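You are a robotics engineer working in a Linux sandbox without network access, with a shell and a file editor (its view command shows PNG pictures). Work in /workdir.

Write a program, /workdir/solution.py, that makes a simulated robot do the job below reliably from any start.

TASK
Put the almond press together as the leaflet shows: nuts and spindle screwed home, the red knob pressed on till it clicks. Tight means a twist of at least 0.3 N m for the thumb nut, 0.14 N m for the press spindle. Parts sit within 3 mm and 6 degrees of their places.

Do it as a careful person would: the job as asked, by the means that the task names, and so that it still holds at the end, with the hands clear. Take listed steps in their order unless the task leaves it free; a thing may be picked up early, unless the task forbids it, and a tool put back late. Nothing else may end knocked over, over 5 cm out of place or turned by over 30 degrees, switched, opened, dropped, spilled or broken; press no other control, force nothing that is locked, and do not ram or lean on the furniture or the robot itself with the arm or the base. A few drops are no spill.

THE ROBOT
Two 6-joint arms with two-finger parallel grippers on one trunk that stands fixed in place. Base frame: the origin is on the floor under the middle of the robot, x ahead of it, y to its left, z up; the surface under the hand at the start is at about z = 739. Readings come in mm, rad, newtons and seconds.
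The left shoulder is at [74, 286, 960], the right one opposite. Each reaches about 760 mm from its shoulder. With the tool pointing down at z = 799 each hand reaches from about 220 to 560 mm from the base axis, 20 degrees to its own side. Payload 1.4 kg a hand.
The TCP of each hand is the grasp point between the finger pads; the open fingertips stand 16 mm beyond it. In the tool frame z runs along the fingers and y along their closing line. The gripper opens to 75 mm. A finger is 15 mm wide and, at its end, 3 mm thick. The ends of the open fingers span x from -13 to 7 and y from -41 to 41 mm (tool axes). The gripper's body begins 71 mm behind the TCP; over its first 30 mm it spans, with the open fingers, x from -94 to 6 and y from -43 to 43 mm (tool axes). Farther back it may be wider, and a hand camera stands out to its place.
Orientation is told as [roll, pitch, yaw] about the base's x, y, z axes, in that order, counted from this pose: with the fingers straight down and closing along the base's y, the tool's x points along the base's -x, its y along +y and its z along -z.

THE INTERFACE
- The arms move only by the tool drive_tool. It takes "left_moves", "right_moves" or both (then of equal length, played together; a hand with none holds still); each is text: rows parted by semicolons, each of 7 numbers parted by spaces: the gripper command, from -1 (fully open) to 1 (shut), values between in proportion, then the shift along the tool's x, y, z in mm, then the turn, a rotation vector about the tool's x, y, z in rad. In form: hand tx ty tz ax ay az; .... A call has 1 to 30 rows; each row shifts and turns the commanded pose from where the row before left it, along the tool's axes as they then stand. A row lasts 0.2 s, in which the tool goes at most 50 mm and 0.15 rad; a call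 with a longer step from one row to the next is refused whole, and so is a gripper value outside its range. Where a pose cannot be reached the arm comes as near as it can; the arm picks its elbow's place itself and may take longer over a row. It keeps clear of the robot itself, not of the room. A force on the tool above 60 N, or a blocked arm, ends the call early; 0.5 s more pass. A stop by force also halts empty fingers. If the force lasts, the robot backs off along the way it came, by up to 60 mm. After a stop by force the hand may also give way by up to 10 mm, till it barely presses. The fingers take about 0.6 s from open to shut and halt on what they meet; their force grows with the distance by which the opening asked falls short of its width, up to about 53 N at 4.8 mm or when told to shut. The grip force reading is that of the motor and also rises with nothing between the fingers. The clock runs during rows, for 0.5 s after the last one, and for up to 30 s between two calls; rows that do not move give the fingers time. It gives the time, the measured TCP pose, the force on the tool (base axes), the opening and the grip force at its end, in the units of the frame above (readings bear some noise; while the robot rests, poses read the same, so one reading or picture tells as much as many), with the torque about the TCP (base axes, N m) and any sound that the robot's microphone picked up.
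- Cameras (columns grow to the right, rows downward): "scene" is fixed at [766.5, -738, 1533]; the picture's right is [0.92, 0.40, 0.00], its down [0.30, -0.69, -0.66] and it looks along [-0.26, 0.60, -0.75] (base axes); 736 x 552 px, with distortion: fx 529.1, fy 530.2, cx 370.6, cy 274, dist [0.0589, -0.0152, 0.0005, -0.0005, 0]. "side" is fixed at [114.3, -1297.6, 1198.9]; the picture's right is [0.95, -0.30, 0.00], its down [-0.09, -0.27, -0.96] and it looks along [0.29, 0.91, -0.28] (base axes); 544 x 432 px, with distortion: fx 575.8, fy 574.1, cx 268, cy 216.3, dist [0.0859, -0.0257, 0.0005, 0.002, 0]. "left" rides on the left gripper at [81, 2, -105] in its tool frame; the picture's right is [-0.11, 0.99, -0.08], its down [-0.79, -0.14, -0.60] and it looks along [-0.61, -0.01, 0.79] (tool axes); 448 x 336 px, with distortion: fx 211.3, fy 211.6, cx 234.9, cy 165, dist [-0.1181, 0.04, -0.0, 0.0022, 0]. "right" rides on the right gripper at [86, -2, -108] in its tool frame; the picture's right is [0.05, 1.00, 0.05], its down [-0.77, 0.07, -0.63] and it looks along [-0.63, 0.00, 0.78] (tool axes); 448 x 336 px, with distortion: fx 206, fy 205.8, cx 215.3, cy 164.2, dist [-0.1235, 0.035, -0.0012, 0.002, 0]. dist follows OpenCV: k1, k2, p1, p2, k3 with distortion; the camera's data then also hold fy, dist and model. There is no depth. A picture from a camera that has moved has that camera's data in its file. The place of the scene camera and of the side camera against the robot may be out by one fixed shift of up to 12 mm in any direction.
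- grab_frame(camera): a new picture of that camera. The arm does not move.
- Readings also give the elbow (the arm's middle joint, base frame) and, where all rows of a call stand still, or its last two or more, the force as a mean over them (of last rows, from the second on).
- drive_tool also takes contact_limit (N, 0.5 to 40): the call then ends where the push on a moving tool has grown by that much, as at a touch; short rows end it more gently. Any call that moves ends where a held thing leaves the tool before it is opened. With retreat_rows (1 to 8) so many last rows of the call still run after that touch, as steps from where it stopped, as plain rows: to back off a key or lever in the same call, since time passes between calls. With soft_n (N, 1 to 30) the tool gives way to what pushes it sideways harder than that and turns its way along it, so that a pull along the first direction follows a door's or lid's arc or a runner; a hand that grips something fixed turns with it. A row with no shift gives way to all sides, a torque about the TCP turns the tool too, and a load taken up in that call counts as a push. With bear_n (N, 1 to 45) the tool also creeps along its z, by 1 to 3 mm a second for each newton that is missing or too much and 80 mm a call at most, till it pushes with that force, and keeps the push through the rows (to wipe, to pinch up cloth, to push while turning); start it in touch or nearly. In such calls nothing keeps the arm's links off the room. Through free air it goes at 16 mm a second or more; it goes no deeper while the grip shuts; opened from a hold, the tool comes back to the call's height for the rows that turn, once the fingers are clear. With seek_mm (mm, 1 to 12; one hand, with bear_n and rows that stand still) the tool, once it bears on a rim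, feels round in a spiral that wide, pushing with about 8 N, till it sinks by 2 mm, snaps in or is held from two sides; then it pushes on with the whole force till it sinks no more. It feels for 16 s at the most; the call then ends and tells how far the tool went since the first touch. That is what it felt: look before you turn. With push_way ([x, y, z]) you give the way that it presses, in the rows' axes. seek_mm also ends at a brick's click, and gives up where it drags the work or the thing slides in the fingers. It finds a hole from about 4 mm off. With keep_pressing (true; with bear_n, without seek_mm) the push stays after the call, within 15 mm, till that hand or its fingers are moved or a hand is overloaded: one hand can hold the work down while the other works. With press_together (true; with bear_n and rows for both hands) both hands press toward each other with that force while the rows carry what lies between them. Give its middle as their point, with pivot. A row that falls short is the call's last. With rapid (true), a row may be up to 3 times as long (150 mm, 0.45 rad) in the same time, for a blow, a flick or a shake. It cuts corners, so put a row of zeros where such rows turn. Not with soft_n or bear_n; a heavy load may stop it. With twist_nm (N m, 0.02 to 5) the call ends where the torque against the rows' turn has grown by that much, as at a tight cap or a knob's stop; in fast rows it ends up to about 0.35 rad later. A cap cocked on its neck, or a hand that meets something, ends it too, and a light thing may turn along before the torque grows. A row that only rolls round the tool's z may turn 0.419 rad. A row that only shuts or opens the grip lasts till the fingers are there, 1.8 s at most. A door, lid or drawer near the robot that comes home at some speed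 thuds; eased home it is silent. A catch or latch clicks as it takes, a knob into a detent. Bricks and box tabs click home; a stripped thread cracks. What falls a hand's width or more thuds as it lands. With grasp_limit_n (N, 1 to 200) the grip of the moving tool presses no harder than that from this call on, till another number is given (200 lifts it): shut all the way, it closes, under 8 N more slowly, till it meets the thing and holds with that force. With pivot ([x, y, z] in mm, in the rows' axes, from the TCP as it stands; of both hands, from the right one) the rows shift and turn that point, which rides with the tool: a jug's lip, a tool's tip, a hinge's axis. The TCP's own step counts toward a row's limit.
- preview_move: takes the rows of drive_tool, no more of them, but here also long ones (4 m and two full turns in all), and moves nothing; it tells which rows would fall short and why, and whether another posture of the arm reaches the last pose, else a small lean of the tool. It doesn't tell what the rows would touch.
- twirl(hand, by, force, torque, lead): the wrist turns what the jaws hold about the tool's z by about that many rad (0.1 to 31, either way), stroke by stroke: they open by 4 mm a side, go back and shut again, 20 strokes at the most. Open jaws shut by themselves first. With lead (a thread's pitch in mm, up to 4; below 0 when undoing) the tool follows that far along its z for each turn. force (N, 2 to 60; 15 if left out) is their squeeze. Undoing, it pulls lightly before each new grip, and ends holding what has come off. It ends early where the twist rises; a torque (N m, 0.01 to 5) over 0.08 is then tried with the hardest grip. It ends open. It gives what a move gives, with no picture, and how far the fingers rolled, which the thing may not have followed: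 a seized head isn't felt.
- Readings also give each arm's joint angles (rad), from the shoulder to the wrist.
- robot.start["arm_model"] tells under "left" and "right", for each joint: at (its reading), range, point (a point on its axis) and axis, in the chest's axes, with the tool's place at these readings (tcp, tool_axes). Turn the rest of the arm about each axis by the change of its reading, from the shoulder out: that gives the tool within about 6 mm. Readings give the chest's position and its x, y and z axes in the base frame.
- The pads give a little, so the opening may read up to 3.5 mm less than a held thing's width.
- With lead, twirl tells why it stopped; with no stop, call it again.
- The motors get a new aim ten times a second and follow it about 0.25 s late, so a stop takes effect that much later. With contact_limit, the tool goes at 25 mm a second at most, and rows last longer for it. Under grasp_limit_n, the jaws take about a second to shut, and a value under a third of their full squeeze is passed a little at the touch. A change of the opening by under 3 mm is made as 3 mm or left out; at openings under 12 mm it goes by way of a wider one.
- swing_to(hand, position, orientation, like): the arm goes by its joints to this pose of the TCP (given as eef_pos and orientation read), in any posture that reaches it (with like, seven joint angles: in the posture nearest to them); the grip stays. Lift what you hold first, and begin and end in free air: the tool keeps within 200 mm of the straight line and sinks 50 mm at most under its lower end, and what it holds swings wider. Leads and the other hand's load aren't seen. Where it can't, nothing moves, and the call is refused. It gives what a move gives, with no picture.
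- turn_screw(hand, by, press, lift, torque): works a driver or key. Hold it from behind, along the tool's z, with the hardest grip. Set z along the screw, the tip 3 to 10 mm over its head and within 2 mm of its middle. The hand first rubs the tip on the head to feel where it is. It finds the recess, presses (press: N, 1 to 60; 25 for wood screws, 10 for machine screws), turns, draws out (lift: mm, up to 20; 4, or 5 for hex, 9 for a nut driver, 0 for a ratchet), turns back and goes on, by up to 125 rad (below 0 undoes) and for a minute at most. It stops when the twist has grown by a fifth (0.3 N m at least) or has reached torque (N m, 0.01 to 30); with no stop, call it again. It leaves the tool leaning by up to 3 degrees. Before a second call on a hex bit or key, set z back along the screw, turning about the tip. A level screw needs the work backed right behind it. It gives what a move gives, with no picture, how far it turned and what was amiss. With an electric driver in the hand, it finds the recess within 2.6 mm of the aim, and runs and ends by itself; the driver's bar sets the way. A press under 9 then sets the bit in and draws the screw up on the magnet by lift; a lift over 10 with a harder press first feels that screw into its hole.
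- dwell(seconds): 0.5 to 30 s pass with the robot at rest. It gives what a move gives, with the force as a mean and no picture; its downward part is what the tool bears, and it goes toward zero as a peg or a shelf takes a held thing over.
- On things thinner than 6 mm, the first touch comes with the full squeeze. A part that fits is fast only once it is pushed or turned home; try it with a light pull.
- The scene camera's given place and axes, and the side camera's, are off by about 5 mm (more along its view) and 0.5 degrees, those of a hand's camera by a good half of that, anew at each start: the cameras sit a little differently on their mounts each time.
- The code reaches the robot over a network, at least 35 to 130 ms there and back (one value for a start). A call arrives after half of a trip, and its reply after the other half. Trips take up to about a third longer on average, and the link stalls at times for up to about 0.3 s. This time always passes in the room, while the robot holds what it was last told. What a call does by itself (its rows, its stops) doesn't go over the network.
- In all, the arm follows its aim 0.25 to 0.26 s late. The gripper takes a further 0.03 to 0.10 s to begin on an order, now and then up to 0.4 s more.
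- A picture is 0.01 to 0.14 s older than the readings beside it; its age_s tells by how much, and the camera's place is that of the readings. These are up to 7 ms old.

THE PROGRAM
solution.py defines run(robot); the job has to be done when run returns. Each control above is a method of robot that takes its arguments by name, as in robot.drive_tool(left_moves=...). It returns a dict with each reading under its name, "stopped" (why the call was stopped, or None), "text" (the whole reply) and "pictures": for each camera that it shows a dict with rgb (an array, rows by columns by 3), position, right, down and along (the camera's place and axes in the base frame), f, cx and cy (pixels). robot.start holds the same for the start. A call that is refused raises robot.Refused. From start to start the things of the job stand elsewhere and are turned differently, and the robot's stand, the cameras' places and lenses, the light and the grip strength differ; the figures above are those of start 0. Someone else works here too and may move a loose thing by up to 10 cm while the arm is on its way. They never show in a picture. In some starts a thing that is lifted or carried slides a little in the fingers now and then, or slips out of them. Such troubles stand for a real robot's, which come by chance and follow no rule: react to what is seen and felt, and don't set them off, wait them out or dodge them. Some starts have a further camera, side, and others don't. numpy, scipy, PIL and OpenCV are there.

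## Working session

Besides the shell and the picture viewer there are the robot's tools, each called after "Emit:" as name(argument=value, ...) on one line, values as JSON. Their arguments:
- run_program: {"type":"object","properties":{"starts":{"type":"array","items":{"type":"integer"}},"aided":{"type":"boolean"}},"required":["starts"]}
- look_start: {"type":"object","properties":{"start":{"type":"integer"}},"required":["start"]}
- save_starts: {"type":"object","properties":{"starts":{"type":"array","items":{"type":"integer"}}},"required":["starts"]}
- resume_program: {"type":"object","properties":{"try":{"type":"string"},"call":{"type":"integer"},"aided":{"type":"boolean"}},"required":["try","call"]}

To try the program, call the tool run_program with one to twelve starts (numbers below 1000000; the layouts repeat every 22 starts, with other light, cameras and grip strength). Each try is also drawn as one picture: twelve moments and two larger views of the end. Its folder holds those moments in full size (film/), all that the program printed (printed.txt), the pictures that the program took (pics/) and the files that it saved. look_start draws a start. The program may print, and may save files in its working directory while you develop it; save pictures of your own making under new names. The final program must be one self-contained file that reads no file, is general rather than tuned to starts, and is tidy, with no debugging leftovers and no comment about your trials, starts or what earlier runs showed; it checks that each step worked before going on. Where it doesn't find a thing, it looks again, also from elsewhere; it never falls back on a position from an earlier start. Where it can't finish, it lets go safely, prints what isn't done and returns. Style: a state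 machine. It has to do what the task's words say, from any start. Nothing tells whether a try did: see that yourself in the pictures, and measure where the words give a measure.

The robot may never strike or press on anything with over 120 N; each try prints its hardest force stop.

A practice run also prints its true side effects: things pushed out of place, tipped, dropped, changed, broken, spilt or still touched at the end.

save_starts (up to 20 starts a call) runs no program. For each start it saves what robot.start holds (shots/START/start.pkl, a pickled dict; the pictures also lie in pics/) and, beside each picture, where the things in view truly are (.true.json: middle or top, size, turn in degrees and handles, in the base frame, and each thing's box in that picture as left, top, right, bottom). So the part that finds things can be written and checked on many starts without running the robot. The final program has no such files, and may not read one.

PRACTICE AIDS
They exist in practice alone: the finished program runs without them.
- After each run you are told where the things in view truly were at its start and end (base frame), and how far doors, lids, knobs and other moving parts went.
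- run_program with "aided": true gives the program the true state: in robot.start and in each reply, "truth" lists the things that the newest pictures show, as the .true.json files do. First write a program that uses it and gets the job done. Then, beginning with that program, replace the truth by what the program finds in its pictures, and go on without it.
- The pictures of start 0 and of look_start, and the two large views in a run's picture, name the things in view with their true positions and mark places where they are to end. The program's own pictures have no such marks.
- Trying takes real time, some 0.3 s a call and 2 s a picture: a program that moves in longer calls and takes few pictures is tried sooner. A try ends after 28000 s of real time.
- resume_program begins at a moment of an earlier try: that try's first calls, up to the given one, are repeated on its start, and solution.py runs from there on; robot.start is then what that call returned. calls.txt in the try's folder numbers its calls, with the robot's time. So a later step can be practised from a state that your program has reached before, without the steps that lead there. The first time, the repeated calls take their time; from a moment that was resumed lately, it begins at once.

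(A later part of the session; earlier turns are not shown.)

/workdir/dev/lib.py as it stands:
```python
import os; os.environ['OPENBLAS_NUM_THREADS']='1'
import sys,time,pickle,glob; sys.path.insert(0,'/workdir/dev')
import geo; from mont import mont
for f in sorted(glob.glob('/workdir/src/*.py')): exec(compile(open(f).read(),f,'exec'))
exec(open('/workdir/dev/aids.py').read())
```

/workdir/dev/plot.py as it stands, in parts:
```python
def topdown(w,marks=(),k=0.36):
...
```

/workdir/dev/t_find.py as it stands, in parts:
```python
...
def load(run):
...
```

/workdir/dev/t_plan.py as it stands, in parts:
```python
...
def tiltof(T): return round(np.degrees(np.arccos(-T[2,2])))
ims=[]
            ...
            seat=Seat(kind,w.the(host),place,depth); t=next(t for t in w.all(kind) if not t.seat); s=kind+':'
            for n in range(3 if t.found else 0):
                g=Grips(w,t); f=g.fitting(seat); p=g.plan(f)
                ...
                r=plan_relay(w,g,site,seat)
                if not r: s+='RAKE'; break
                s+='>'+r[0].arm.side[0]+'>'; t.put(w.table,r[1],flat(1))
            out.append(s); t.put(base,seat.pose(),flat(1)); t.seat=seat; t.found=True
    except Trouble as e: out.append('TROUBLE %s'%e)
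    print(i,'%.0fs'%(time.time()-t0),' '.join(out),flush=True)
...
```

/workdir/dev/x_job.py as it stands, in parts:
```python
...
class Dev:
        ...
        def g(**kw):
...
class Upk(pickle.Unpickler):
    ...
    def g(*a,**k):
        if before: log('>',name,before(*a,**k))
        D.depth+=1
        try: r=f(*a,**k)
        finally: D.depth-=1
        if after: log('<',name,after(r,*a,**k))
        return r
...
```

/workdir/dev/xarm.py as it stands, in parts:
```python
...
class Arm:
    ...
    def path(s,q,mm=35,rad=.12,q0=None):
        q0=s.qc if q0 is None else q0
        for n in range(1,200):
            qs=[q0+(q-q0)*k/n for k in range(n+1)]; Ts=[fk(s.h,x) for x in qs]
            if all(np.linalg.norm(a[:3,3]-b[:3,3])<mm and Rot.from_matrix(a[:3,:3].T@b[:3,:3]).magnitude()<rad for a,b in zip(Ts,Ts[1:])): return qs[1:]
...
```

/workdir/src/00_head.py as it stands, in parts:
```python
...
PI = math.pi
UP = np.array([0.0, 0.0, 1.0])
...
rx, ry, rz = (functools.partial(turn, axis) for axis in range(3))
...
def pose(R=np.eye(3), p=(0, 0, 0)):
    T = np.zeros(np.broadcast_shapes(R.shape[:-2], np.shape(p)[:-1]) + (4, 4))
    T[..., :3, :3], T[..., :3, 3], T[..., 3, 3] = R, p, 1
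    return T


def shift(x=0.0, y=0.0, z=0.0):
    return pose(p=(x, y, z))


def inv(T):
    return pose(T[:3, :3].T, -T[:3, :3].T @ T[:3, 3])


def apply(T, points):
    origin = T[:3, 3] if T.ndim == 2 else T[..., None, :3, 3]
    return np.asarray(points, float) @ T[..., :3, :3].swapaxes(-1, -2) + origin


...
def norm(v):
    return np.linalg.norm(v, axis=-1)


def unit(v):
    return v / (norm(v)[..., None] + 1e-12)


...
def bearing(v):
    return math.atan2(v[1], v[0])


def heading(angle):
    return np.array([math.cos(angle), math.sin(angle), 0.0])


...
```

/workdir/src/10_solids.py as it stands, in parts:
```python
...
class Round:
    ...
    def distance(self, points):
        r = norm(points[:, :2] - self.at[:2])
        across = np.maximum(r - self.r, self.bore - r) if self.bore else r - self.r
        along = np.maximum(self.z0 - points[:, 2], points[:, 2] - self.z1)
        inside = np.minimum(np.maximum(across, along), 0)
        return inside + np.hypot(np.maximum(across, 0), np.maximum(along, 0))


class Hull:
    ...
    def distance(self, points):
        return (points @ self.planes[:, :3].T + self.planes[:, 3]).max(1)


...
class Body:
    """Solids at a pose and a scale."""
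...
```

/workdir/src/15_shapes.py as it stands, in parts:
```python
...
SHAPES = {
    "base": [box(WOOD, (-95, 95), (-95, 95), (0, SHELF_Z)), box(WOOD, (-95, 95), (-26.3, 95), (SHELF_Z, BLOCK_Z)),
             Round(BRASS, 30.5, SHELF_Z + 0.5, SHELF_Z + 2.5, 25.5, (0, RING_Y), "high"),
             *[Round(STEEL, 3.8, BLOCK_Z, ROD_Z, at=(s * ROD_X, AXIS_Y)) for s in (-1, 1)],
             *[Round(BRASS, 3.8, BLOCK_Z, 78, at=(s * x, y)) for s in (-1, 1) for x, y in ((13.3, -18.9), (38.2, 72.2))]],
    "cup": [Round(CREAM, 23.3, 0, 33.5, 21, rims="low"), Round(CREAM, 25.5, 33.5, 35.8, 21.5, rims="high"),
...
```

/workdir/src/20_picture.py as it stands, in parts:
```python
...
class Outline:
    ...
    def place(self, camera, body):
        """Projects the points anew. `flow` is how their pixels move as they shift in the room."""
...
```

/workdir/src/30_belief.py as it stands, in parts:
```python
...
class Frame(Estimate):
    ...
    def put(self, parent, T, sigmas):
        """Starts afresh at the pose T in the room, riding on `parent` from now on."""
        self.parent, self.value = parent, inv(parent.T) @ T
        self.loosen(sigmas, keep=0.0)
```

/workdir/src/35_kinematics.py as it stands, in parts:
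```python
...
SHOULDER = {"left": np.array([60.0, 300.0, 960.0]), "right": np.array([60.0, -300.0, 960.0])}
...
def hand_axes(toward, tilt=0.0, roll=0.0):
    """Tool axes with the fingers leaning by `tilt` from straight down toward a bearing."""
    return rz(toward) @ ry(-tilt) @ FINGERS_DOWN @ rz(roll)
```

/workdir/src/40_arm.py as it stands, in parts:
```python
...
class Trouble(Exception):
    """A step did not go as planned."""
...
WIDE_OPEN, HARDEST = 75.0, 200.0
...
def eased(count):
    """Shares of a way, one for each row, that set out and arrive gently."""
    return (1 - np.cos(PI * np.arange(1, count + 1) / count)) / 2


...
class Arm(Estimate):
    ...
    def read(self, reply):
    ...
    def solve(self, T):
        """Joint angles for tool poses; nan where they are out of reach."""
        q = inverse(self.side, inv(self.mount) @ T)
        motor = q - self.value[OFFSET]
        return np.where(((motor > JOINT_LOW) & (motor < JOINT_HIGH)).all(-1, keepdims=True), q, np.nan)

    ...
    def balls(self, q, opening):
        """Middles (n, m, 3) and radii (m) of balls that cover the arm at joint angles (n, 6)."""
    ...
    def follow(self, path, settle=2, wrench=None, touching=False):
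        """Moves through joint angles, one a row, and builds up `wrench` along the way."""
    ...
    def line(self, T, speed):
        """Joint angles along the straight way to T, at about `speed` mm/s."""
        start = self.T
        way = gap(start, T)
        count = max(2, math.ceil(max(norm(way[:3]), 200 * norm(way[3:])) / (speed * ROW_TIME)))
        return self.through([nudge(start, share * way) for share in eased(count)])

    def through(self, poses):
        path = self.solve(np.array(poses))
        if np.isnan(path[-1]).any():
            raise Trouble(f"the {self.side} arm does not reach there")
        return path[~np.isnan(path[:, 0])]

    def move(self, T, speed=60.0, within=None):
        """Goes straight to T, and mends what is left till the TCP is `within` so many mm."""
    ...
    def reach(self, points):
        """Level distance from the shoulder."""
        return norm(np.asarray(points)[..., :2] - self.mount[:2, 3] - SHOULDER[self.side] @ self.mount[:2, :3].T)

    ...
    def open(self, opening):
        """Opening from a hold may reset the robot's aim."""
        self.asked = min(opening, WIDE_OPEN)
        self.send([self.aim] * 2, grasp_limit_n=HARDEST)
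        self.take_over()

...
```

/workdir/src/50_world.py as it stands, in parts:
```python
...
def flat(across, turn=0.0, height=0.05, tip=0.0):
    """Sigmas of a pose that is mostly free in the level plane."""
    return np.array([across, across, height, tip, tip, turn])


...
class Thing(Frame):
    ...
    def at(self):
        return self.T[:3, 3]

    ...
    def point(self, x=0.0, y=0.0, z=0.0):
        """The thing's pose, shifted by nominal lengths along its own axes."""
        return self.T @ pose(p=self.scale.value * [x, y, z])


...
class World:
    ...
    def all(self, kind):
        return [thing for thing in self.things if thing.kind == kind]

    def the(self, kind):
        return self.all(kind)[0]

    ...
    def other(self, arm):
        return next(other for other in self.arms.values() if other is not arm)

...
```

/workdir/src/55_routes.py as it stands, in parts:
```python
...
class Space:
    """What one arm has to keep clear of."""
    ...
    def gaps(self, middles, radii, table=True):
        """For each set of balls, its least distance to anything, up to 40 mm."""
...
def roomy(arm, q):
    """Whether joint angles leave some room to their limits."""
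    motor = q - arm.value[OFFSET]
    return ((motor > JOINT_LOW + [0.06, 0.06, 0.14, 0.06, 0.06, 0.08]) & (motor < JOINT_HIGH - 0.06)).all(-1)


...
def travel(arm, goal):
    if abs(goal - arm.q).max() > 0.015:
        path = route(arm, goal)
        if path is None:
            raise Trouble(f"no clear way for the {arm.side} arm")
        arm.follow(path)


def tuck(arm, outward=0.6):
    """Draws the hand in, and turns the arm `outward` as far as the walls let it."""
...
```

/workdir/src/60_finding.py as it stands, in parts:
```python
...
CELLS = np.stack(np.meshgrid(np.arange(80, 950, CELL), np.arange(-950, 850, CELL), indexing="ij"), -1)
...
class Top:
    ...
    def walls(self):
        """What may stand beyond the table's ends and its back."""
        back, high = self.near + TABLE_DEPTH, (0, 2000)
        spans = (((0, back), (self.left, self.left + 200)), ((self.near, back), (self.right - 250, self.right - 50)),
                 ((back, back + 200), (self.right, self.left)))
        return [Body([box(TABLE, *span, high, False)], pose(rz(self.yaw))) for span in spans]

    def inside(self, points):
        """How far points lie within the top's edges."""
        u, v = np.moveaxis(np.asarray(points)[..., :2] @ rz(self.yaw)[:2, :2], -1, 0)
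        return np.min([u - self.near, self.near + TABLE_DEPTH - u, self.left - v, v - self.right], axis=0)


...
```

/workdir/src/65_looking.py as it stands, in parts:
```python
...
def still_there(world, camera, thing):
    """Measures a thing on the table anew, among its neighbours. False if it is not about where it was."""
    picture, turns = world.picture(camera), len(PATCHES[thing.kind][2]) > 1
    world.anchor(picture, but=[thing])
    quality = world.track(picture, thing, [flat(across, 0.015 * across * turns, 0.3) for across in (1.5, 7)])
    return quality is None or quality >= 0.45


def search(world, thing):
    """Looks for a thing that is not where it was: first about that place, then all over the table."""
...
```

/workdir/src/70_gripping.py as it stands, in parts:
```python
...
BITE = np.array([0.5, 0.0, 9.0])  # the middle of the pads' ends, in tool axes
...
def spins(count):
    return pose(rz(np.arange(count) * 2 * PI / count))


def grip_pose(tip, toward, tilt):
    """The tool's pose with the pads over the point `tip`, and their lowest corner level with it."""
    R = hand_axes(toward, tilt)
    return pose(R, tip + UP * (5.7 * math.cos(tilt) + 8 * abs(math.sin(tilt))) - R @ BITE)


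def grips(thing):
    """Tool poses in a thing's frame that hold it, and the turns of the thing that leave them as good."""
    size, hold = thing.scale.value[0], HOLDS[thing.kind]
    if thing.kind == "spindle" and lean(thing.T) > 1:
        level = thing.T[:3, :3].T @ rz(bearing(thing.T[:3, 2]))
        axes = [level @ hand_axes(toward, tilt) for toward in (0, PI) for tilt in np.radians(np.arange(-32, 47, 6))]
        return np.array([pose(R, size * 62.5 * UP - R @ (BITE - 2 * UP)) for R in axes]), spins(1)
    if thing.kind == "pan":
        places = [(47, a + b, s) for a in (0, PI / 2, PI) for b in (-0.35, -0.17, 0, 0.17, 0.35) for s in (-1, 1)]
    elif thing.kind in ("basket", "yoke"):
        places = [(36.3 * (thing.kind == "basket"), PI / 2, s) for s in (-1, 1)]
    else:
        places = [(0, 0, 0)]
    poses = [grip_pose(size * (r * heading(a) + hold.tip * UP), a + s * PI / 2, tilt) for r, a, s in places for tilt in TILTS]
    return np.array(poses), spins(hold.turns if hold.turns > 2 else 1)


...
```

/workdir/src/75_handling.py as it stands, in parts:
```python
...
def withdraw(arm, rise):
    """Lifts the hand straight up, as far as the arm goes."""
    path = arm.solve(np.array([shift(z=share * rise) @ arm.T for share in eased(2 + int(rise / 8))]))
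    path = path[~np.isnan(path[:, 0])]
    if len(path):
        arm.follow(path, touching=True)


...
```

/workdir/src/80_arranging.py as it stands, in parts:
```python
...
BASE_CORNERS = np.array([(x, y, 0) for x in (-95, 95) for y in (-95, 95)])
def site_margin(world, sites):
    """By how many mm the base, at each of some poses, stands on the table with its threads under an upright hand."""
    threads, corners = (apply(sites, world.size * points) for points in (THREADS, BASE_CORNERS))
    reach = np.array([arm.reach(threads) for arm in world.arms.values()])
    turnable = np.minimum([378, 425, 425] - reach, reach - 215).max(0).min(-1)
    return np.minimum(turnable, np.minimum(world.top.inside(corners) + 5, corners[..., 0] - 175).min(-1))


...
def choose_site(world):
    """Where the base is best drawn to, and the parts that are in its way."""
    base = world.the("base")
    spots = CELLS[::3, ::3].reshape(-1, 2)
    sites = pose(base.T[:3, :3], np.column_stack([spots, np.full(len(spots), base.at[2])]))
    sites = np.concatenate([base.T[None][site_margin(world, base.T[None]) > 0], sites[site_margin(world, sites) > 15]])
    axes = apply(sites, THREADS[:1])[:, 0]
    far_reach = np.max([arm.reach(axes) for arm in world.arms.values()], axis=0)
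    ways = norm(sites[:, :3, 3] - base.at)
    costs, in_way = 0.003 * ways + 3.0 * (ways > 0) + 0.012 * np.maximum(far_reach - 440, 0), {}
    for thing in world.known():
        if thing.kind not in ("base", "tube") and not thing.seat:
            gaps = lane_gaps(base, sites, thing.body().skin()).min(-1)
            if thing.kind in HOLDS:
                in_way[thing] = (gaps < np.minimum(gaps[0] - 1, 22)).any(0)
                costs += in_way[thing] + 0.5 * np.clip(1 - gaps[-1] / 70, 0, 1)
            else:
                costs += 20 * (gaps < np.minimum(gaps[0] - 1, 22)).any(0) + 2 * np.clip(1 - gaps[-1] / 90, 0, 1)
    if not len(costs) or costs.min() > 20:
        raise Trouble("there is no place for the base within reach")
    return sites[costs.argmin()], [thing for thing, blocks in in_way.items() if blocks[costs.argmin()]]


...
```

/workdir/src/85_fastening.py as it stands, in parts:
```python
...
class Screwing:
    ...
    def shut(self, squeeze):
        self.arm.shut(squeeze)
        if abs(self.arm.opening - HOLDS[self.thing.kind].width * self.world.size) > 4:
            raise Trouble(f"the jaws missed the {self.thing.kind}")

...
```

View /workdir/v/a.png

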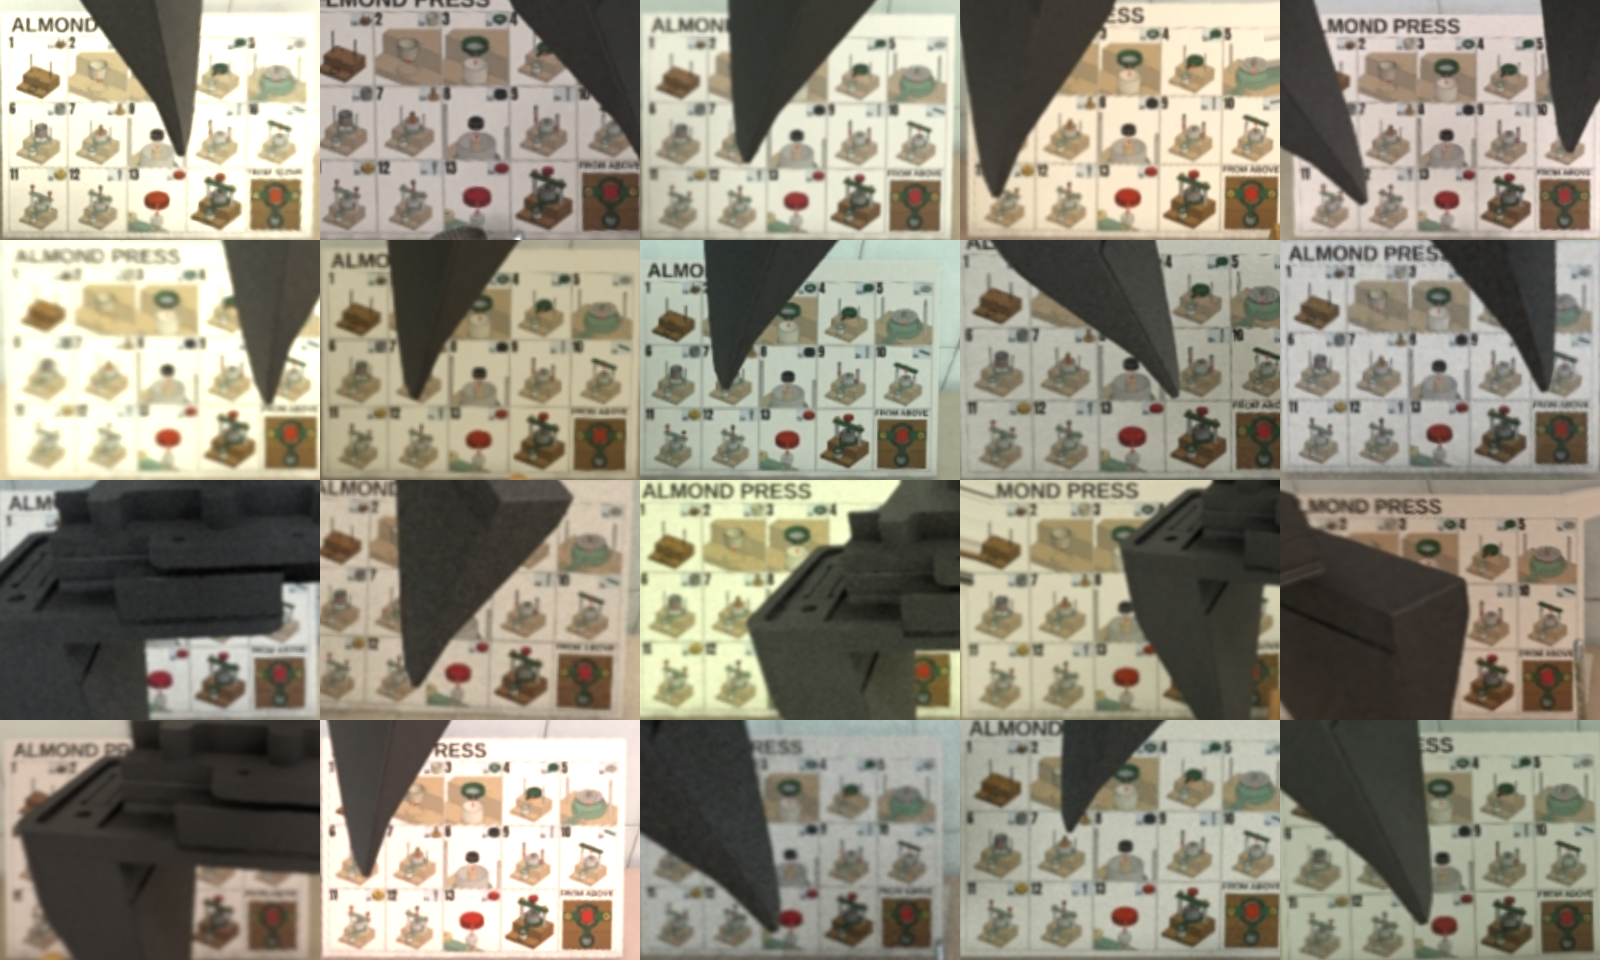

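```bash
cd /workdir
python3 - <<'E'
import sys; sys.path.insert(0,'dev'); from ed import sub
sub('src/80_arranging.py','np.minimum(world.top.inside(corners) + 5,','np.minimum(world.top.inside(corners) + 48,')
sub('src/80_arranging.py','''    costs, in_way = 0.003 * ways + 3.0 * (ways > 0) + 0.012 * np.maximum(far_reach - 440, 0), {}
''','''    overhang = -world.top.inside(apply(sites, world.size * BASE_CORNERS)).min(-1)
    costs = 0.003 * ways + 3.0 * (ways > 0) + np.maximum([far - 440, near - 330, overhang], 0).T @ [0.012, 0.02, 0.05]
    in_way = {}
''')
sub('src/80_arranging.py','far_reach = np.max([arm.reach(axes) for arm in world.arms.values()], axis=0)','near, far = np.sort([arm.reach(axes) for arm in world.arms.values()], axis=0)')
sub('src/70_gripping.py','for R in axes]), spins(1)','for R in axes]), pose(rz(np.array([0, -0.2, 0.2])))')
open('src/82_raking.py','w').write('''# ---------------------------------------------------------------- raking in what lies too far off to grip

# The long parts are pushed across a line through them: its ends, and by how much (rad) a mm's push there turns them.
SPINES = {"yoke": ([(-70, 0, 0), (70, 0, 0)], [-0.005, 0.005]), "spindle": ([(0, 0, 18), (0, 0, 62)], [0.018, 0.01])}
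FINGERTIP = np.array([0.5, 0.0, 14.0])

Raking = collections.namedtuple("Raking", "cost arm tool pull outcome")


def pulls(arm, thing, count):
    """Random pulls at a thing with the shut fingertips: the tool's first pose, its shift and the thing's last pose."""
    world = arm.world
    draw = functools.partial(world.rng.uniform, size=count)
    ends, rates = SPINES.get(thing.kind, (np.zeros((2, 3)), [0, 0]))
    (first, last), shares = apply(thing.T, world.size * np.array(ends)), draw(0, 1)
    spots = (first + shares[:, None] * (last - first)) * [1, 1, 0] + world.level * UP
    bearings = draw(-PI, PI)
    if thing.kind in SPINES:
        bearings = bearing(last - first) + np.sign(bearings) * PI / 2 + draw(-0.3, 0.3)
    ways, lengths = rz(bearings)[:, :, 0], draw(30, 80)
    turns = rz(lengths * np.interp(shares, [0, 1], rates) * np.cross(unit(last - first), ways)[:, 2])
    outcomes = pose(turns, spots + lengths[:, None] * ways) @ pose(p=-spots) @ thing.T
    R = hand_axes(bearing(thing.at - SHOULDER[arm.side]) + draw(-0.5, 0.5), draw(0, 1.1), draw(-1.9, 1.9))
    heights = 3 + 7.5 * abs(R[:, 2, :1]) + 8 * (thing.kind == "strainer")
    tools = pose(R, spots - draw(12, 70)[:, None] * ways + heights * UP - R @ FINGERTIP)
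    return tools, (lengths[:, None] + 10) * ways, outcomes


def remoteness(world, thing, places):
    """How far out a hand has to go for a thing at some poses. For a long one it can lean only along that."""
    middles = apply(places, [[0, 0, 62.5 * (thing.kind == "spindle")]])[:, 0]
    outward = np.array([(middles - SHOULDER[side]) * [1, 1, 0] for side in world.arms])
    along = places[:, :3, 2 if thing.kind == "spindle" else 0] if thing.kind in SPINES else unit(outward)
    return (norm(outward) - 150 * abs((unit(outward) * along).sum(-1))).min(0)


def plan_raking(arm, thing):
    world, body = arm.world, Body(SHAPES[thing.kind], thing.T, arm.world.size)
    space = Space(arm, but=[thing], alone=True)
    tools, shifts, outcomes = pulls(arm, thing, 30000)
    q = arm.solve(np.array([pose(p=way) @ tools for way in (0 * UP, 28 * unit(shifts), shifts, 30 * UP)]))
    able = np.flatnonzero(roomy(arm, q).all(0))[:1500]

    def nearness(angles):
        middles, radii = arm.balls(angles, 0.0)
        return (body.distance(middles.reshape(-1, 3)).reshape(-1, len(radii)) - radii).min(1)

    before, after = nearness(q[0, able]), nearness(q[1, able])
    hooks = (before > 1.5) & (after < -5)
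    able, before = able[hooks], before[hooks]
    if not len(able):
        return Raking(np.inf, arm, None, None, None)
    skin = thing.body(np.eye(4)).skin()
    now, then = apply(thing.T, skin)[None], apply(outcomes[able], skin)
    room = [space.gaps(points, np.zeros(len(skin)), table=False) for points in (now, (now + then) / 2, then)]
    middles, radii = arm.balls(q[:, able].reshape(-1, 6), 0.0)
    clear = np.minimum(space.gaps(middles, radii, table=False), (middles[..., 2] - radii)[:, radii > 9].min(1) - world.level)
    clear = clear.reshape(4, -1).min(0)
    costs = (0.03 * np.maximum(remoteness(world, thing, outcomes[able]), 450) + 0.003 * norm(shifts[able])
             + 8 / np.clip(before, 1, 8) + 30 / np.clip(clear, 1, 25) + 60 / np.maximum(room[2], 1) + 2 * tools[able, 2, 2])
    costs[(clear < 7) | (np.minimum(room[1], room[2]) < min(room[0][0] - 1, 15))] = np.inf
    best = able[costs.argmin()]
    return Raking(costs.min(), arm, tools[best], shifts[best], outcomes[best])


def rake(world, thing):
    """Hooks the shut fingertips behind a thing and draws it to a handier place."""
    plan = min((plan_raking(arm, thing) for arm in world.arms.values()), key=lambda plan: plan.cost)
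    if plan.cost == np.inf:
        raise Trouble(f"the {thing.kind} is out of reach")
    arm, planned = plan.arm, thing.T
    tuck(world.other(arm))
    arm.asked = 60.0
    travel(arm, arm.solve(shift(z=30) @ plan.tool))
    if still_there(world, arm.side, thing):
        mended = thing.T @ inv(planned)
        arm.shut(HARDEST)
        arm.follow(arm.line(shift(z=20) @ mended @ plan.tool, 25.0), settle=3)
        for way in (0 * UP, plan.pull):
            arm.follow(arm.line(pose(p=way) @ mended @ plan.tool, 14.0), touching=True)
        arm.follow(arm.line(pose(p=0.85 * plan.pull + 35 * UP) @ mended @ plan.tool, 25.0), touching=True)
        thing.put(world.table, mended @ plan.outcome, np.zeros(6))
    search(world, thing)
''')
s=open('dev/t_plan.py').read()
s=s.replace("range(3 if t.found else 0)","range(6 if t.found and (kind in os.environ.get('K',kind)) else 0)")
s=s.replace("if not r: s+='RAKE'; break","""if not r:
                    p=min((plan_raking(a,t) for a in w.arms.values()),key=lambda p:p.cost)
                    if p.cost==np.inf: s+='NORAKE'; break
                    s+='R(%s %.1f t%d L%d %d->%d)'%(p.arm.side[0],p.cost,tiltof(p.tool),norm(p.pull),*remoteness(w,t,np.array([t.T,p.outcome]))); t.put(w.table,p.outcome,flat(1)); ims[-1]=np.minimum(ims[-1],topdown(w,[],.3)//2+127); continue""")
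open('dev/t_plan.py','w').write(s)
E
export K="spindle yoke knob strainer"; (python3 dev/t_plan.py 0 2 3 4 7 9 12 14 15 16 17 19)
```

```text
0 6s ~cup site [ 350. -110.] l34:2.4 l7:4.8 r34:2.8 r7:4.1 cup: strainer:l0/0.7 pan: sieve: basket: ram: cap: tube: tube: yoke:r10/0.4 nut: nut: spindle:>r>l50/1.1 knob:r10/0.3
2 3s site [ 365. -110.] l34:3.2 l7:4.5 r34:2.6 r7:4.1 cup: strainer:r10/0.6 pan: sieve: basket: ram: cap: tube: tube: yoke:r0/0.8 nut: nut: spindle:>r>l50/1.1 knob:r10/0.3
3 14s ~strainer ~pan ~nut site [350. 160.] l34:2.8 l7:5.0 r7:4.4 cup: strainer:r20/1.3 pan: sieve: basket: ram: cap: tube: tube: yoke:R(r 17.2 t30 L75 587->497)r35/1.5 nut: nut: spindle:r50/1.0 knob:l10/0.3
4 10s ~sieve ~knob site [290.  85.] l34:2.4 l7:4.4 r34:3.0 r7:4.6 cup: strainer:l10/0.8 pan: sieve: basket: ram: cap: tube: tube: yoke:r20/0.4 nut: nut: spindle:>r>r62/1.8 knob:r20/0.5
7 32s ~nut site [ 365. -155.] l34:2.2 l7:4.8 r34:2.8 r7:4.2 cup: strainer:l10/0.7 pan: sieve: basket: ram: cap: tube: tube: yoke:r10/0.3 nut: nut: spindle:R(r 21.1 t44 L65 629->604)R(r 21.4 t54 L45 604->597)R(r 20.5 t48 L40 597->598)R(r 21.8 t54 L58 598->613)R(r 21.8 t59 L43 613->615)R(r 22.9 t54 L47 615->621) knob:R(r 19.0 t40 L42 552->557)R(r 19.3 t47 L76 557->553)R(r 19.0 t47 L65 553->546)R(r 19.1 t51 L44 546->536)r46/2.6
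9 12s ~basket site [365. 190.] l34:2.9 l7:4.1 r34:2.2 r7:4.7 cup: strainer:r35/1.1 pan: sieve: basket: ram: cap: tube: tube: yoke:>r>l10/0.3 nut: nut: spindle:r50/1.4 knob:r46/1.3
12 8s ~strainer ~pan site [350. 280.] l34:2.2 l7:4.3 r7:4.8 cup: strainer:l10/0.5 pan: sieve: basket: ram: cap: tube: tube: yoke:l35/1.5 nut: nut: spindle:NORAKE knob:l10/0.3
14 0s TROUBLE there is no place for the base within reach
15 23s ~cup ~pan ~nut ~nut site [365. 205.] l34:2.6 l7:4.3 r34:2.3 r7:5.0 cup: strainer:l20/1.0 pan: sieve: basket: ram: cap: tube: tube: yoke:R(r 23.1 t49 L40 662->688)R(r 24.4 t57 L41 688->694)R(r 26.6 t58 L41 694->722)NORAKE nut: nut: spindle:r56/1.5 knob:l28/0.5
16 38s ~pan ~ram ~knob ~nut site [335. 160.] l7:4.8 r34:2.4 r7:4.6 cup: strainer:R(r 21.1 t49 L40 525->527)R(r 18.9 t40 L61 527->532)R(r 19.1 t42 L72 532->538)r54/4.7 pan: sieve: basket: ram: cap: tube: tube: yoke:r46/1.7 nut: nut: spindle:>r>r56/1.1 knob:l12/0.8
17 17s ~cup ~nut site [365. 205.] l34:2.5 l7:4.2 r34:2.9 r7:5.9 cup: strainer:r20/0.7 pan: sieve: basket: ram: cap: tube: tube: yoke:NORAKE nut: nut: spindle:r56/1.2 knob:>r>l10/0.3
19 4s ~yoke site [335. 160.] l34:2.5 l7:4.3 r7:4.9 cup: strainer:r28/1.0 pan: sieve: basket: ram: cap: tube: tube: yoke:r28/0.6 nut: nut: spindle:NORAKE knob:l10/0.3
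```

View /workdir/v/a.png

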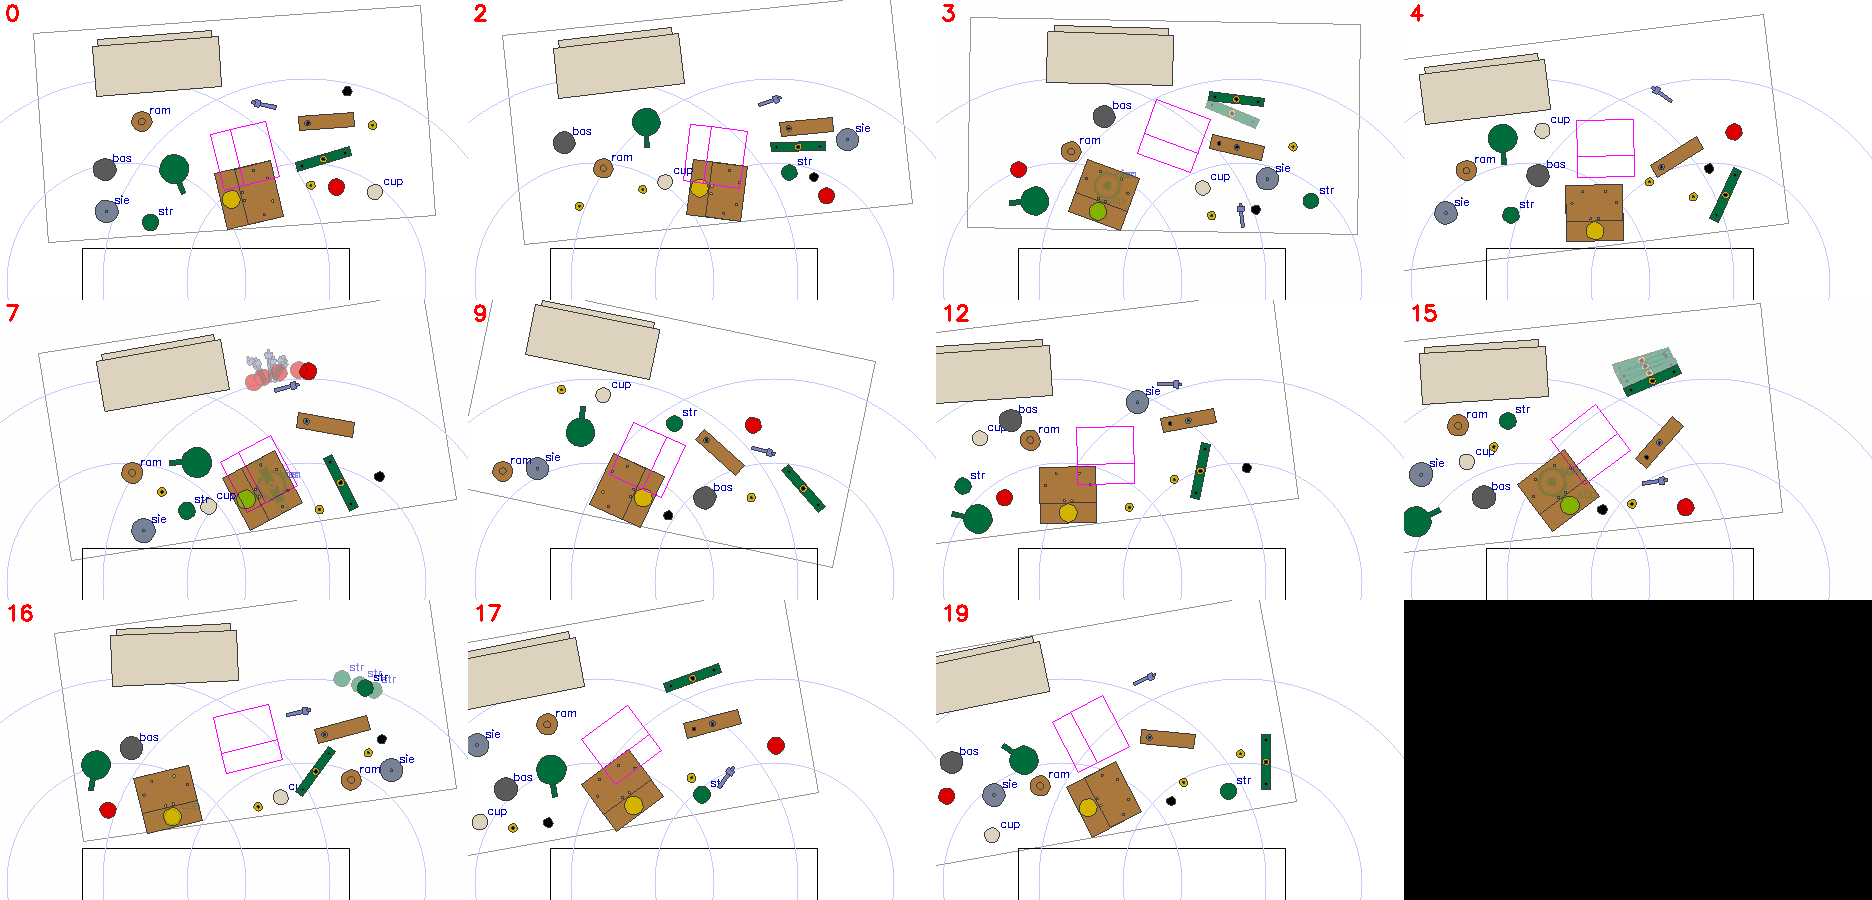

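```bash
cd /workdir && cat > /tmp/a.py <<'E'
exec(open('/workdir/dev/lib.py').read())
w=pickle.load(open('/tmp/d17.pkl','rb'))[0]; arm=w.arms['right']; print(w.level,arm.value[0])
rs=np.arange(560,800,2.)
print('roll',np.array([0,.8,1.2,1.57,1.9]))
for tilt in (20,30,40,45,50,55,60,65):
    s=''
    for roll in (0,.8,1.2,1.57,1.88):
        R=hand_axes(0,np.radians(tilt),roll); h=3+7.5*abs(R[2,0])
        T=pose(R,np.array([(60+r,-300,w.level+h) for r in rs])-R@FINGERTIP)
        q=arm.solve(T); ok=np.flatnonzero(roomy(arm,q))
        if not len(ok): s+='   -      '; continue
        i=ok[-1]; m,rad=arm.balls(q[i][None],0.); g=(m[0,:,2]-rad-w.level); k=np.where(rad>9,g,99).argmin()
        s+=' %4.0f/%3.0f(%2d)'%(arm.reach(apply(T[i],FINGERTIP)),g[k],k)
    print(tilt,s)
E
python3 /tmp/a.py
```

```text
735.1801166969371 [ 7.36  1.4  -3.59  0.   -0.01  0.  ]
roll [0.   0.8  1.2  1.57 1.9 ]
20   575/ 60(18)  587/ 55(18)  601/ 53(18)  615/ 52(18)  629/ 47(21)
30   619/ 56(62)  631/ 50(18)  643/ 47(18)  657/ 45(18)  669/ 37(22)
40   661/ 31(62)  669/ 42(62)  681/ 39(18)  693/ 36(18)  703/ 24(22)
45   679/ 18(62)  687/ 30(62)  697/ 34(18)  707/ 30(46)  717/ 16(52)
50   697/  5(62)  705/ 18(62)  713/ 29(46)  721/ 22(46)  729/  6(52)
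55   713/ -8(62)  719/  6(62)  725/ 21(46)  733/ 14(46)  739/ -3(52)
60   727/-22(62)  731/ -7(62)  737/ 13(46)  741/  5(46)  747/-12(52)
65   739/-35(62)  741/-19(62)  745/  3(62)  747/ -4(46)  751/-22(52)
```

```bash
cd /workdir
python3 - <<'E'
import sys; sys.path.insert(0,'dev'); from ed import sub
open('src/82_raking.py','w').write('''# ---------------------------------------------------------------- drawing in what lies too far off to grip

# Where a fingertip may be laid on a part: the ends of a line in the part's axes, how high its top is above them,
# and by how much (rad) it turns when pulled a mm across that line there.
BACKS = {"yoke": ([(-85, 0, 0), (85, 0, 0)], 12.5, [-0.004, 0.004]), "spindle": ([(0, 0, 14), (0, 0, 40)], 4, [0.01, 0.007]),
         **{kind: (np.zeros((2, 3)), top, [0, 0]) for kind, top in
            (("knob", 14.5), ("cap", 12.5), ("nut", 15.5), ("sieve", 19.8), ("strainer", 15))}}
FINGERTIP = np.array([0.5, 0.0, 14.0])
BEARING_DOWN = 4.0  # N

Pull = collections.namedtuple("Pull", "cost arm tool way outcome")


def pulls(arm, thing, count):
    """Random pulls at a thing: the tool's first pose, its way and the thing's last pose."""
    world, outward = arm.world, bearing(thing.at - SHOULDER[arm.side])
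    draw = functools.partial(world.rng.uniform, size=count)
    ends, top, rates = BACKS[thing.kind]
    (first, last), shares = apply(thing.T, world.size * np.array(ends)), draw(0, 1)
    spots, bearings = first + shares[:, None] * (last - first) + world.size * top * UP, draw(-PI, PI)
    if thing.kind == "spindle":
        spots += 8 * heading(outward)
        bearings = bearing(last - first) + PI * (bearings > 0) + draw(-0.15, 0.15)
    ways = draw(30, 110)[:, None] * rz(bearings)[:, :, 0]
    turns = rz(np.interp(shares, [0, 1], rates) * np.cross(unit(last - first), ways)[:, 2])
    R = hand_axes(outward + draw(-0.4, 0.4), draw(0.2, 1.05), np.sign(draw(-1, 1)) * draw(1.3, 1.6))
    return pose(R, spots - R @ FINGERTIP), ways, pose(turns, spots + ways) @ pose(p=-spots) @ thing.T


def remoteness(thing, places):
    """How far out a wrist has to go for a thing at some poses. For a long thing the hand can lean only along it."""
    middles = apply(places, [[0, 0, 62.5 * (thing.kind == "spindle")]])[:, 0]
    outward = np.array([(middles - shoulder) * [1, 1, 0] for shoulder in SHOULDER.values()])
    along = places[:, :3, 0] if thing.kind == "yoke" else unit(outward)
    return (norm(outward) - 150 * abs((unit(outward) * along).sum(-1))).min(0)


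def plan_pull(arm, thing):
    body, space = Body(SHAPES[thing.kind], thing.T, arm.world.size), Space(arm, but=[thing], alone=True)
    tools, ways, outcomes = pulls(arm, thing, 12000)
    q = arm.solve(np.array([pose(p=way) @ tools for way in (5 * UP, ways / 2, ways, 30 * UP)]))
    far = np.maximum(remoteness(thing, outcomes), 440)
    able = np.argsort(far)
    able = able[roomy(arm, q[:, able]).all(0)][:600]
    if not len(able):
        return Pull(np.inf, arm, None, None, None)
    middles, radii = arm.balls(q[:, able].reshape(-1, 6), 0.0)
    clear = np.minimum(space.gaps(middles, radii, table=False), (middles[..., 2] - radii)[:, radii > 9].min(1) - space.level)
    clear = clear.reshape(4, -1).min(0)
    fouls = (body.distance(np.vstack(middles[:len(able)])).reshape(-1, len(radii)) < radii).any(1)
    skin = thing.body(np.eye(4)).skin()
    now, then = apply(thing.T, skin)[None], apply(outcomes[able], skin)
    room = [space.gaps(points, np.zeros(len(skin)), table=False) for points in (now, (now + then) / 2, then)]
    costs = 0.03 * far[able] + 30 / np.clip(clear, 1, 25) + 60 / np.maximum(room[2], 1) + 1 / q[0, able, 2]
    costs[fouls | (clear < 7) | (np.minimum(room[1], room[2]) < min(room[0][0] - 1, 15))] = np.inf
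    best = able[costs.argmin()]
    return Pull(costs.min(), arm, tools[best], ways[best], outcomes[best])


def draw_in(world, thing):
    """Lays the shut fingertips on a thing and slides it to a handier place."""
    plans = [plan_pull(arm, thing) for arm in world.arms.values() if thing.kind in BACKS]
    plan = min((plan for plan in plans if plan.cost < np.inf), key=lambda plan: plan.cost, default=None)
    if not plan:
        raise Trouble(f"the {thing.kind} is out of reach")
    arm, planned = plan.arm, thing.T
    tuck(world.other(arm))
    arm.asked = WIDE_OPEN
    travel(arm, arm.solve(shift(z=30) @ plan.tool))
    if still_there(world, arm.side, thing):
        T, outcome = (thing.T @ inv(planned) @ T for T in (plan.tool, plan.outcome))
        wrench = np.array([*BEARING_DOWN * (0.4 * unit(plan.way) - UP), 0, 0, 0])
        arm.shut(HARDEST)
        arm.move(shift(z=8) @ T, speed=25.0, within=3.0)
        arm.follow(arm.line(T, 8.0), wrench=wrench * [0, 0, 1, 0, 0, 0])
        arm.follow(arm.through([pose(p=share * plan.way) @ T for share in eased(28)]), wrench=wrench)
        withdraw(arm, 35)
        thing.put(world.table, outcome, np.zeros(6))
    search(world, thing)
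''')
sub('src/70_gripping.py','''        return np.array([pose(R, size * 62.5 * UP - R @ (BITE - 2 * UP)) for R in axes]), pose(rz(np.array([0, -0.2, 0.2])))''','''        round_head = [pose(R, -R @ (BITE - 2 * UP)) for R in axes]
        on_its_flats = [pose(level) @ grip_pose(size * 6.5 * UP - 1.5 * heading(toward), toward, tilt)
                        for toward in (-1.75, -PI / 2, -1.4, 1.4, PI / 2, 1.75) for tilt in np.radians([35, 42, 48, 52, 55])]
        return shift(z=size * 62.5) @ np.array(round_head + on_its_flats), spins(1)''')
s=open('dev/t_plan.py').read()
s=s.replace('plan_raking','plan_pull').replace('p.pull','p.way').replace('remoteness(w,t','remoteness(t').replace("s+='>'+r[0].arm.side[0]+'>'","s+='>%s%d/%.1f>'%(r[0].arm.side[0],tiltof(t.T@r[0].grip),r[0].cost)")
open('dev/t_plan.py','w').write(s)
E
export K="spindle yoke knob strainer"; (python3 dev/t_plan.py 0 2 3 4 7 12 15 16 17 19)
```

```text
0 13s ~cup site [ 350. -110.] l34:2.4 l7:4.8 r34:2.8 r7:4.1 cup: strainer:l0/0.7 pan: sieve: basket: ram: cap: tube: tube: yoke:r10/0.4 nut: nut: spindle:>r35/0.8>r56/1.2 knob:r10/0.3
2 10s site [ 365. -110.] l34:3.2 l7:4.5 r34:2.6 r7:4.1 cup: strainer:r10/0.6 pan: sieve: basket: ram: cap: tube: tube: yoke:r0/0.8 nut: nut: spindle:>r35/0.7>l62/1.2 knob:r10/0.3
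3 15s ~strainer ~pan ~nut site [350. 160.] l34:2.8 l7:5.0 r7:4.4 cup: strainer:r20/1.3 pan: sieve: basket: ram: cap: tube: tube: yoke:R(r 18.3 t25 L85 587->481)r35/1.2 nut: nut: spindle:r50/1.0 knob:l10/0.3
4 17s ~sieve ~knob site [290.  85.] l34:2.4 l7:4.4 r34:3.0 r7:4.6 cup: strainer:l10/0.8 pan: sieve: basket: ram: cap: tube: tube: yoke:r20/0.4 nut: nut: spindle:>r55/2.2>r50/1.1 knob:r20/0.5
7 18s ~nut site [ 365. -155.] l34:2.2 l7:4.8 r34:2.8 r7:4.2 cup: strainer:l10/0.7 pan: sieve: basket: ram: cap: tube: tube: yoke:r10/0.3 nut: nut: spindle:>r42/1.2>l56/1.0 knob:R(r 18.7 t42 L109 552->475)r35/1.0
12 26s ~strainer ~pan site [350. 280.] l34:2.2 l7:4.3 r7:4.8 cup: strainer:l10/0.5 pan: sieve: basket: ram: cap: tube: tube: yoke:l35/1.5 nut: nut: spindle:R(r 20.9 t46 L107 543->508)>r48/1.4>r62/1.5 knob:l10/0.3
15 23s ~cup ~pan ~nut ~nut site [365. 205.] l34:2.6 l7:4.3 r34:2.3 r7:5.0 cup: strainer:l20/1.0 pan: sieve: basket: ram: cap: tube: tube: yoke:R(r 20.0 t51 L109 662->545)R(r 16.9 t29 L105 545->437)l28/0.8 nut: nut: spindle:r56/1.5 knob:l28/0.5
16 32s ~pan ~ram ~knob ~nut site [335. 160.] l7:4.8 r34:2.4 r7:4.6 cup: strainer:NORAKE pan: sieve: basket: ram: cap: tube: tube: yoke:r46/1.7 nut: nut: spindle:>r35/0.7>r50/1.1 knob:l12/0.8
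17 20s ~cup ~nut site [365. 205.] l34:2.5 l7:4.2 r34:2.9 r7:5.9 cup: strainer:r20/0.7 pan: sieve: basket: ram: cap: tube: tube: yoke:R(l 22.4 t51 L79 646->567)R(l 18.3 t30 L100 567->459)l35/1.7 nut: nut: spindle:r56/1.2 knob:>r10/0.2>l10/0.3
19 10s ~yoke site [335. 160.] l34:2.5 l7:4.3 r7:4.9 cup: strainer:r28/1.0 pan: sieve: basket: ram: cap: tube: tube: yoke:r28/0.6 nut: nut: spindle:NORAKE knob:l10/0.3
```

```bash
cd /workdir && cat > /tmp/a.py <<'E'
exec(open('/workdir/dev/lib.py').read())
np.set_printoptions(precision=1)
w=pickle.load(open('/tmp/d16.pkl','rb'))[0]; arm=w.arms['right']; w.walls=w.top.walls()
for t in w.things: t.seat=None
t=w.the('strainer'); out=bearing(t.at-SHOULDER['right']); print(w.level,arm.value[0],arm.camera.value[:3,3],[ (x.at-t.at)@rz(out) for x in w.all('tube')])
sp=Space(arm,but=[t],alone=True)
for tilt in (42,46,50,54,58):
    s=''
    for d in np.radians(range(-40,41,10)):
        T=grip_pose(t.at+13*UP,out+d,np.radians(tilt)); q=arm.solve(np.array([T,shift(z=35)@T]))
        if not roomy(arm,q).all(): s+='      -     '; continue
        m,r=arm.balls(q[:1],72); s+=' %5.0f/%4.0f '%(sp.gaps(m,r,False)[0],(m[0,:,2]-r)[r>9].min()-w.level)
    print(tilt,s)
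w=pickle.load(open('/tmp/d19.pkl','rb'))[0]; w.walls=w.top.walls(); t=w.the('spindle'); arm=w.arms['left']
for x in w.things: x.seat=None
print([arm.reach(t.point(z=z)[:3,3]).round() for z in (0,14,40,62)],w.level,arm.value[0])
tools,ways,o=pulls(arm,t,12000); q = arm.solve(np.array([pose(p=way) @ tools for way in (5 * UP, ways / 2, ways, 30 * UP)])); ok=roomy(arm,q); print(ok.sum(1),ok.all(0).sum())
w.the('base').found=False; print(plan_pull(arm,t).cost)
m,r=arm.balls(q[0,ok.all(0)],0.); print(np.sort((m[...,2]-r)[:,r>9].min(1)-w.level)[::-1][:20])
w=pickle.load(open('/tmp/d14.pkl','rb'))[0]; base=w.the('base'); spots = CELLS[::3, ::3].reshape(-1, 2)
sites = pose(base.T[:3, :3], np.column_stack([spots, np.full(len(spots), base.at[2])])); m=site_margin(w,sites); k=np.argsort(-m)[:8]; print(np.c_[spots[k],m[k]],w.top.near,w.size,[a.value[0] for a in w.arms.values()])
E
python3 /tmp/a.py
```

```text
741.6811906185814 [-3.5  0.  -0.3  0.  -0.  -0. ] [  79.8   -7.9 -110. ] [array([-154.3,   32.1,    4.7]), array([-187.4,   84.4,    4.7])]
42       -           -           -           -           -           -           -           -           -     
46       -           -           -           -           -           -           -           -           -     
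50       -           -        -14/  20    -15/  20     -7/  20     -7/  20     -3/  20       -           -     
54       -         -9/  10    -18/  10    -18/  10    -18/  10     -9/  10     -3/  10      0/  10       -     
58       -         -9/  -1    -29/  -1    -29/  -1    -20/  -1     -9/  -1     -3/  -1     -8/  -1       -     
[np.float64(696.0), np.float64(706.0), np.float64(725.0), np.float64(740.0)] 739.386060260348 [ 4.6 -3.1 -2.4 -0.  -0.   0. ]
[1774 2067 2883 1893] 901
19.6035295069309
[42.1 41.8 41.7 41.5 41.4 41.4 41.4 41.4 41.3 41.1 41.1 41.  40.9 40.9 40.8 40.8 40.7 40.6 40.6 40.6]
[[ 380.  -290.    18.1]
 [ 380.  -305.    17.8]
 [ 380.  -275.    17.7]
 [ 380.  -320.    16.9]
 [ 380.  -260.    16.7]
 [ 380.  -335.    15.4]
 [ 380.  -245.    15.1]
 [ 380.   310.    14.2]] 290.0 1.0306770611535165 [array([-9.9, -3.3, -0.2,  0. , -0. , -0. ]), array([-6.1,  1.4, -3.2,  0. , -0. , -0. ])]
```

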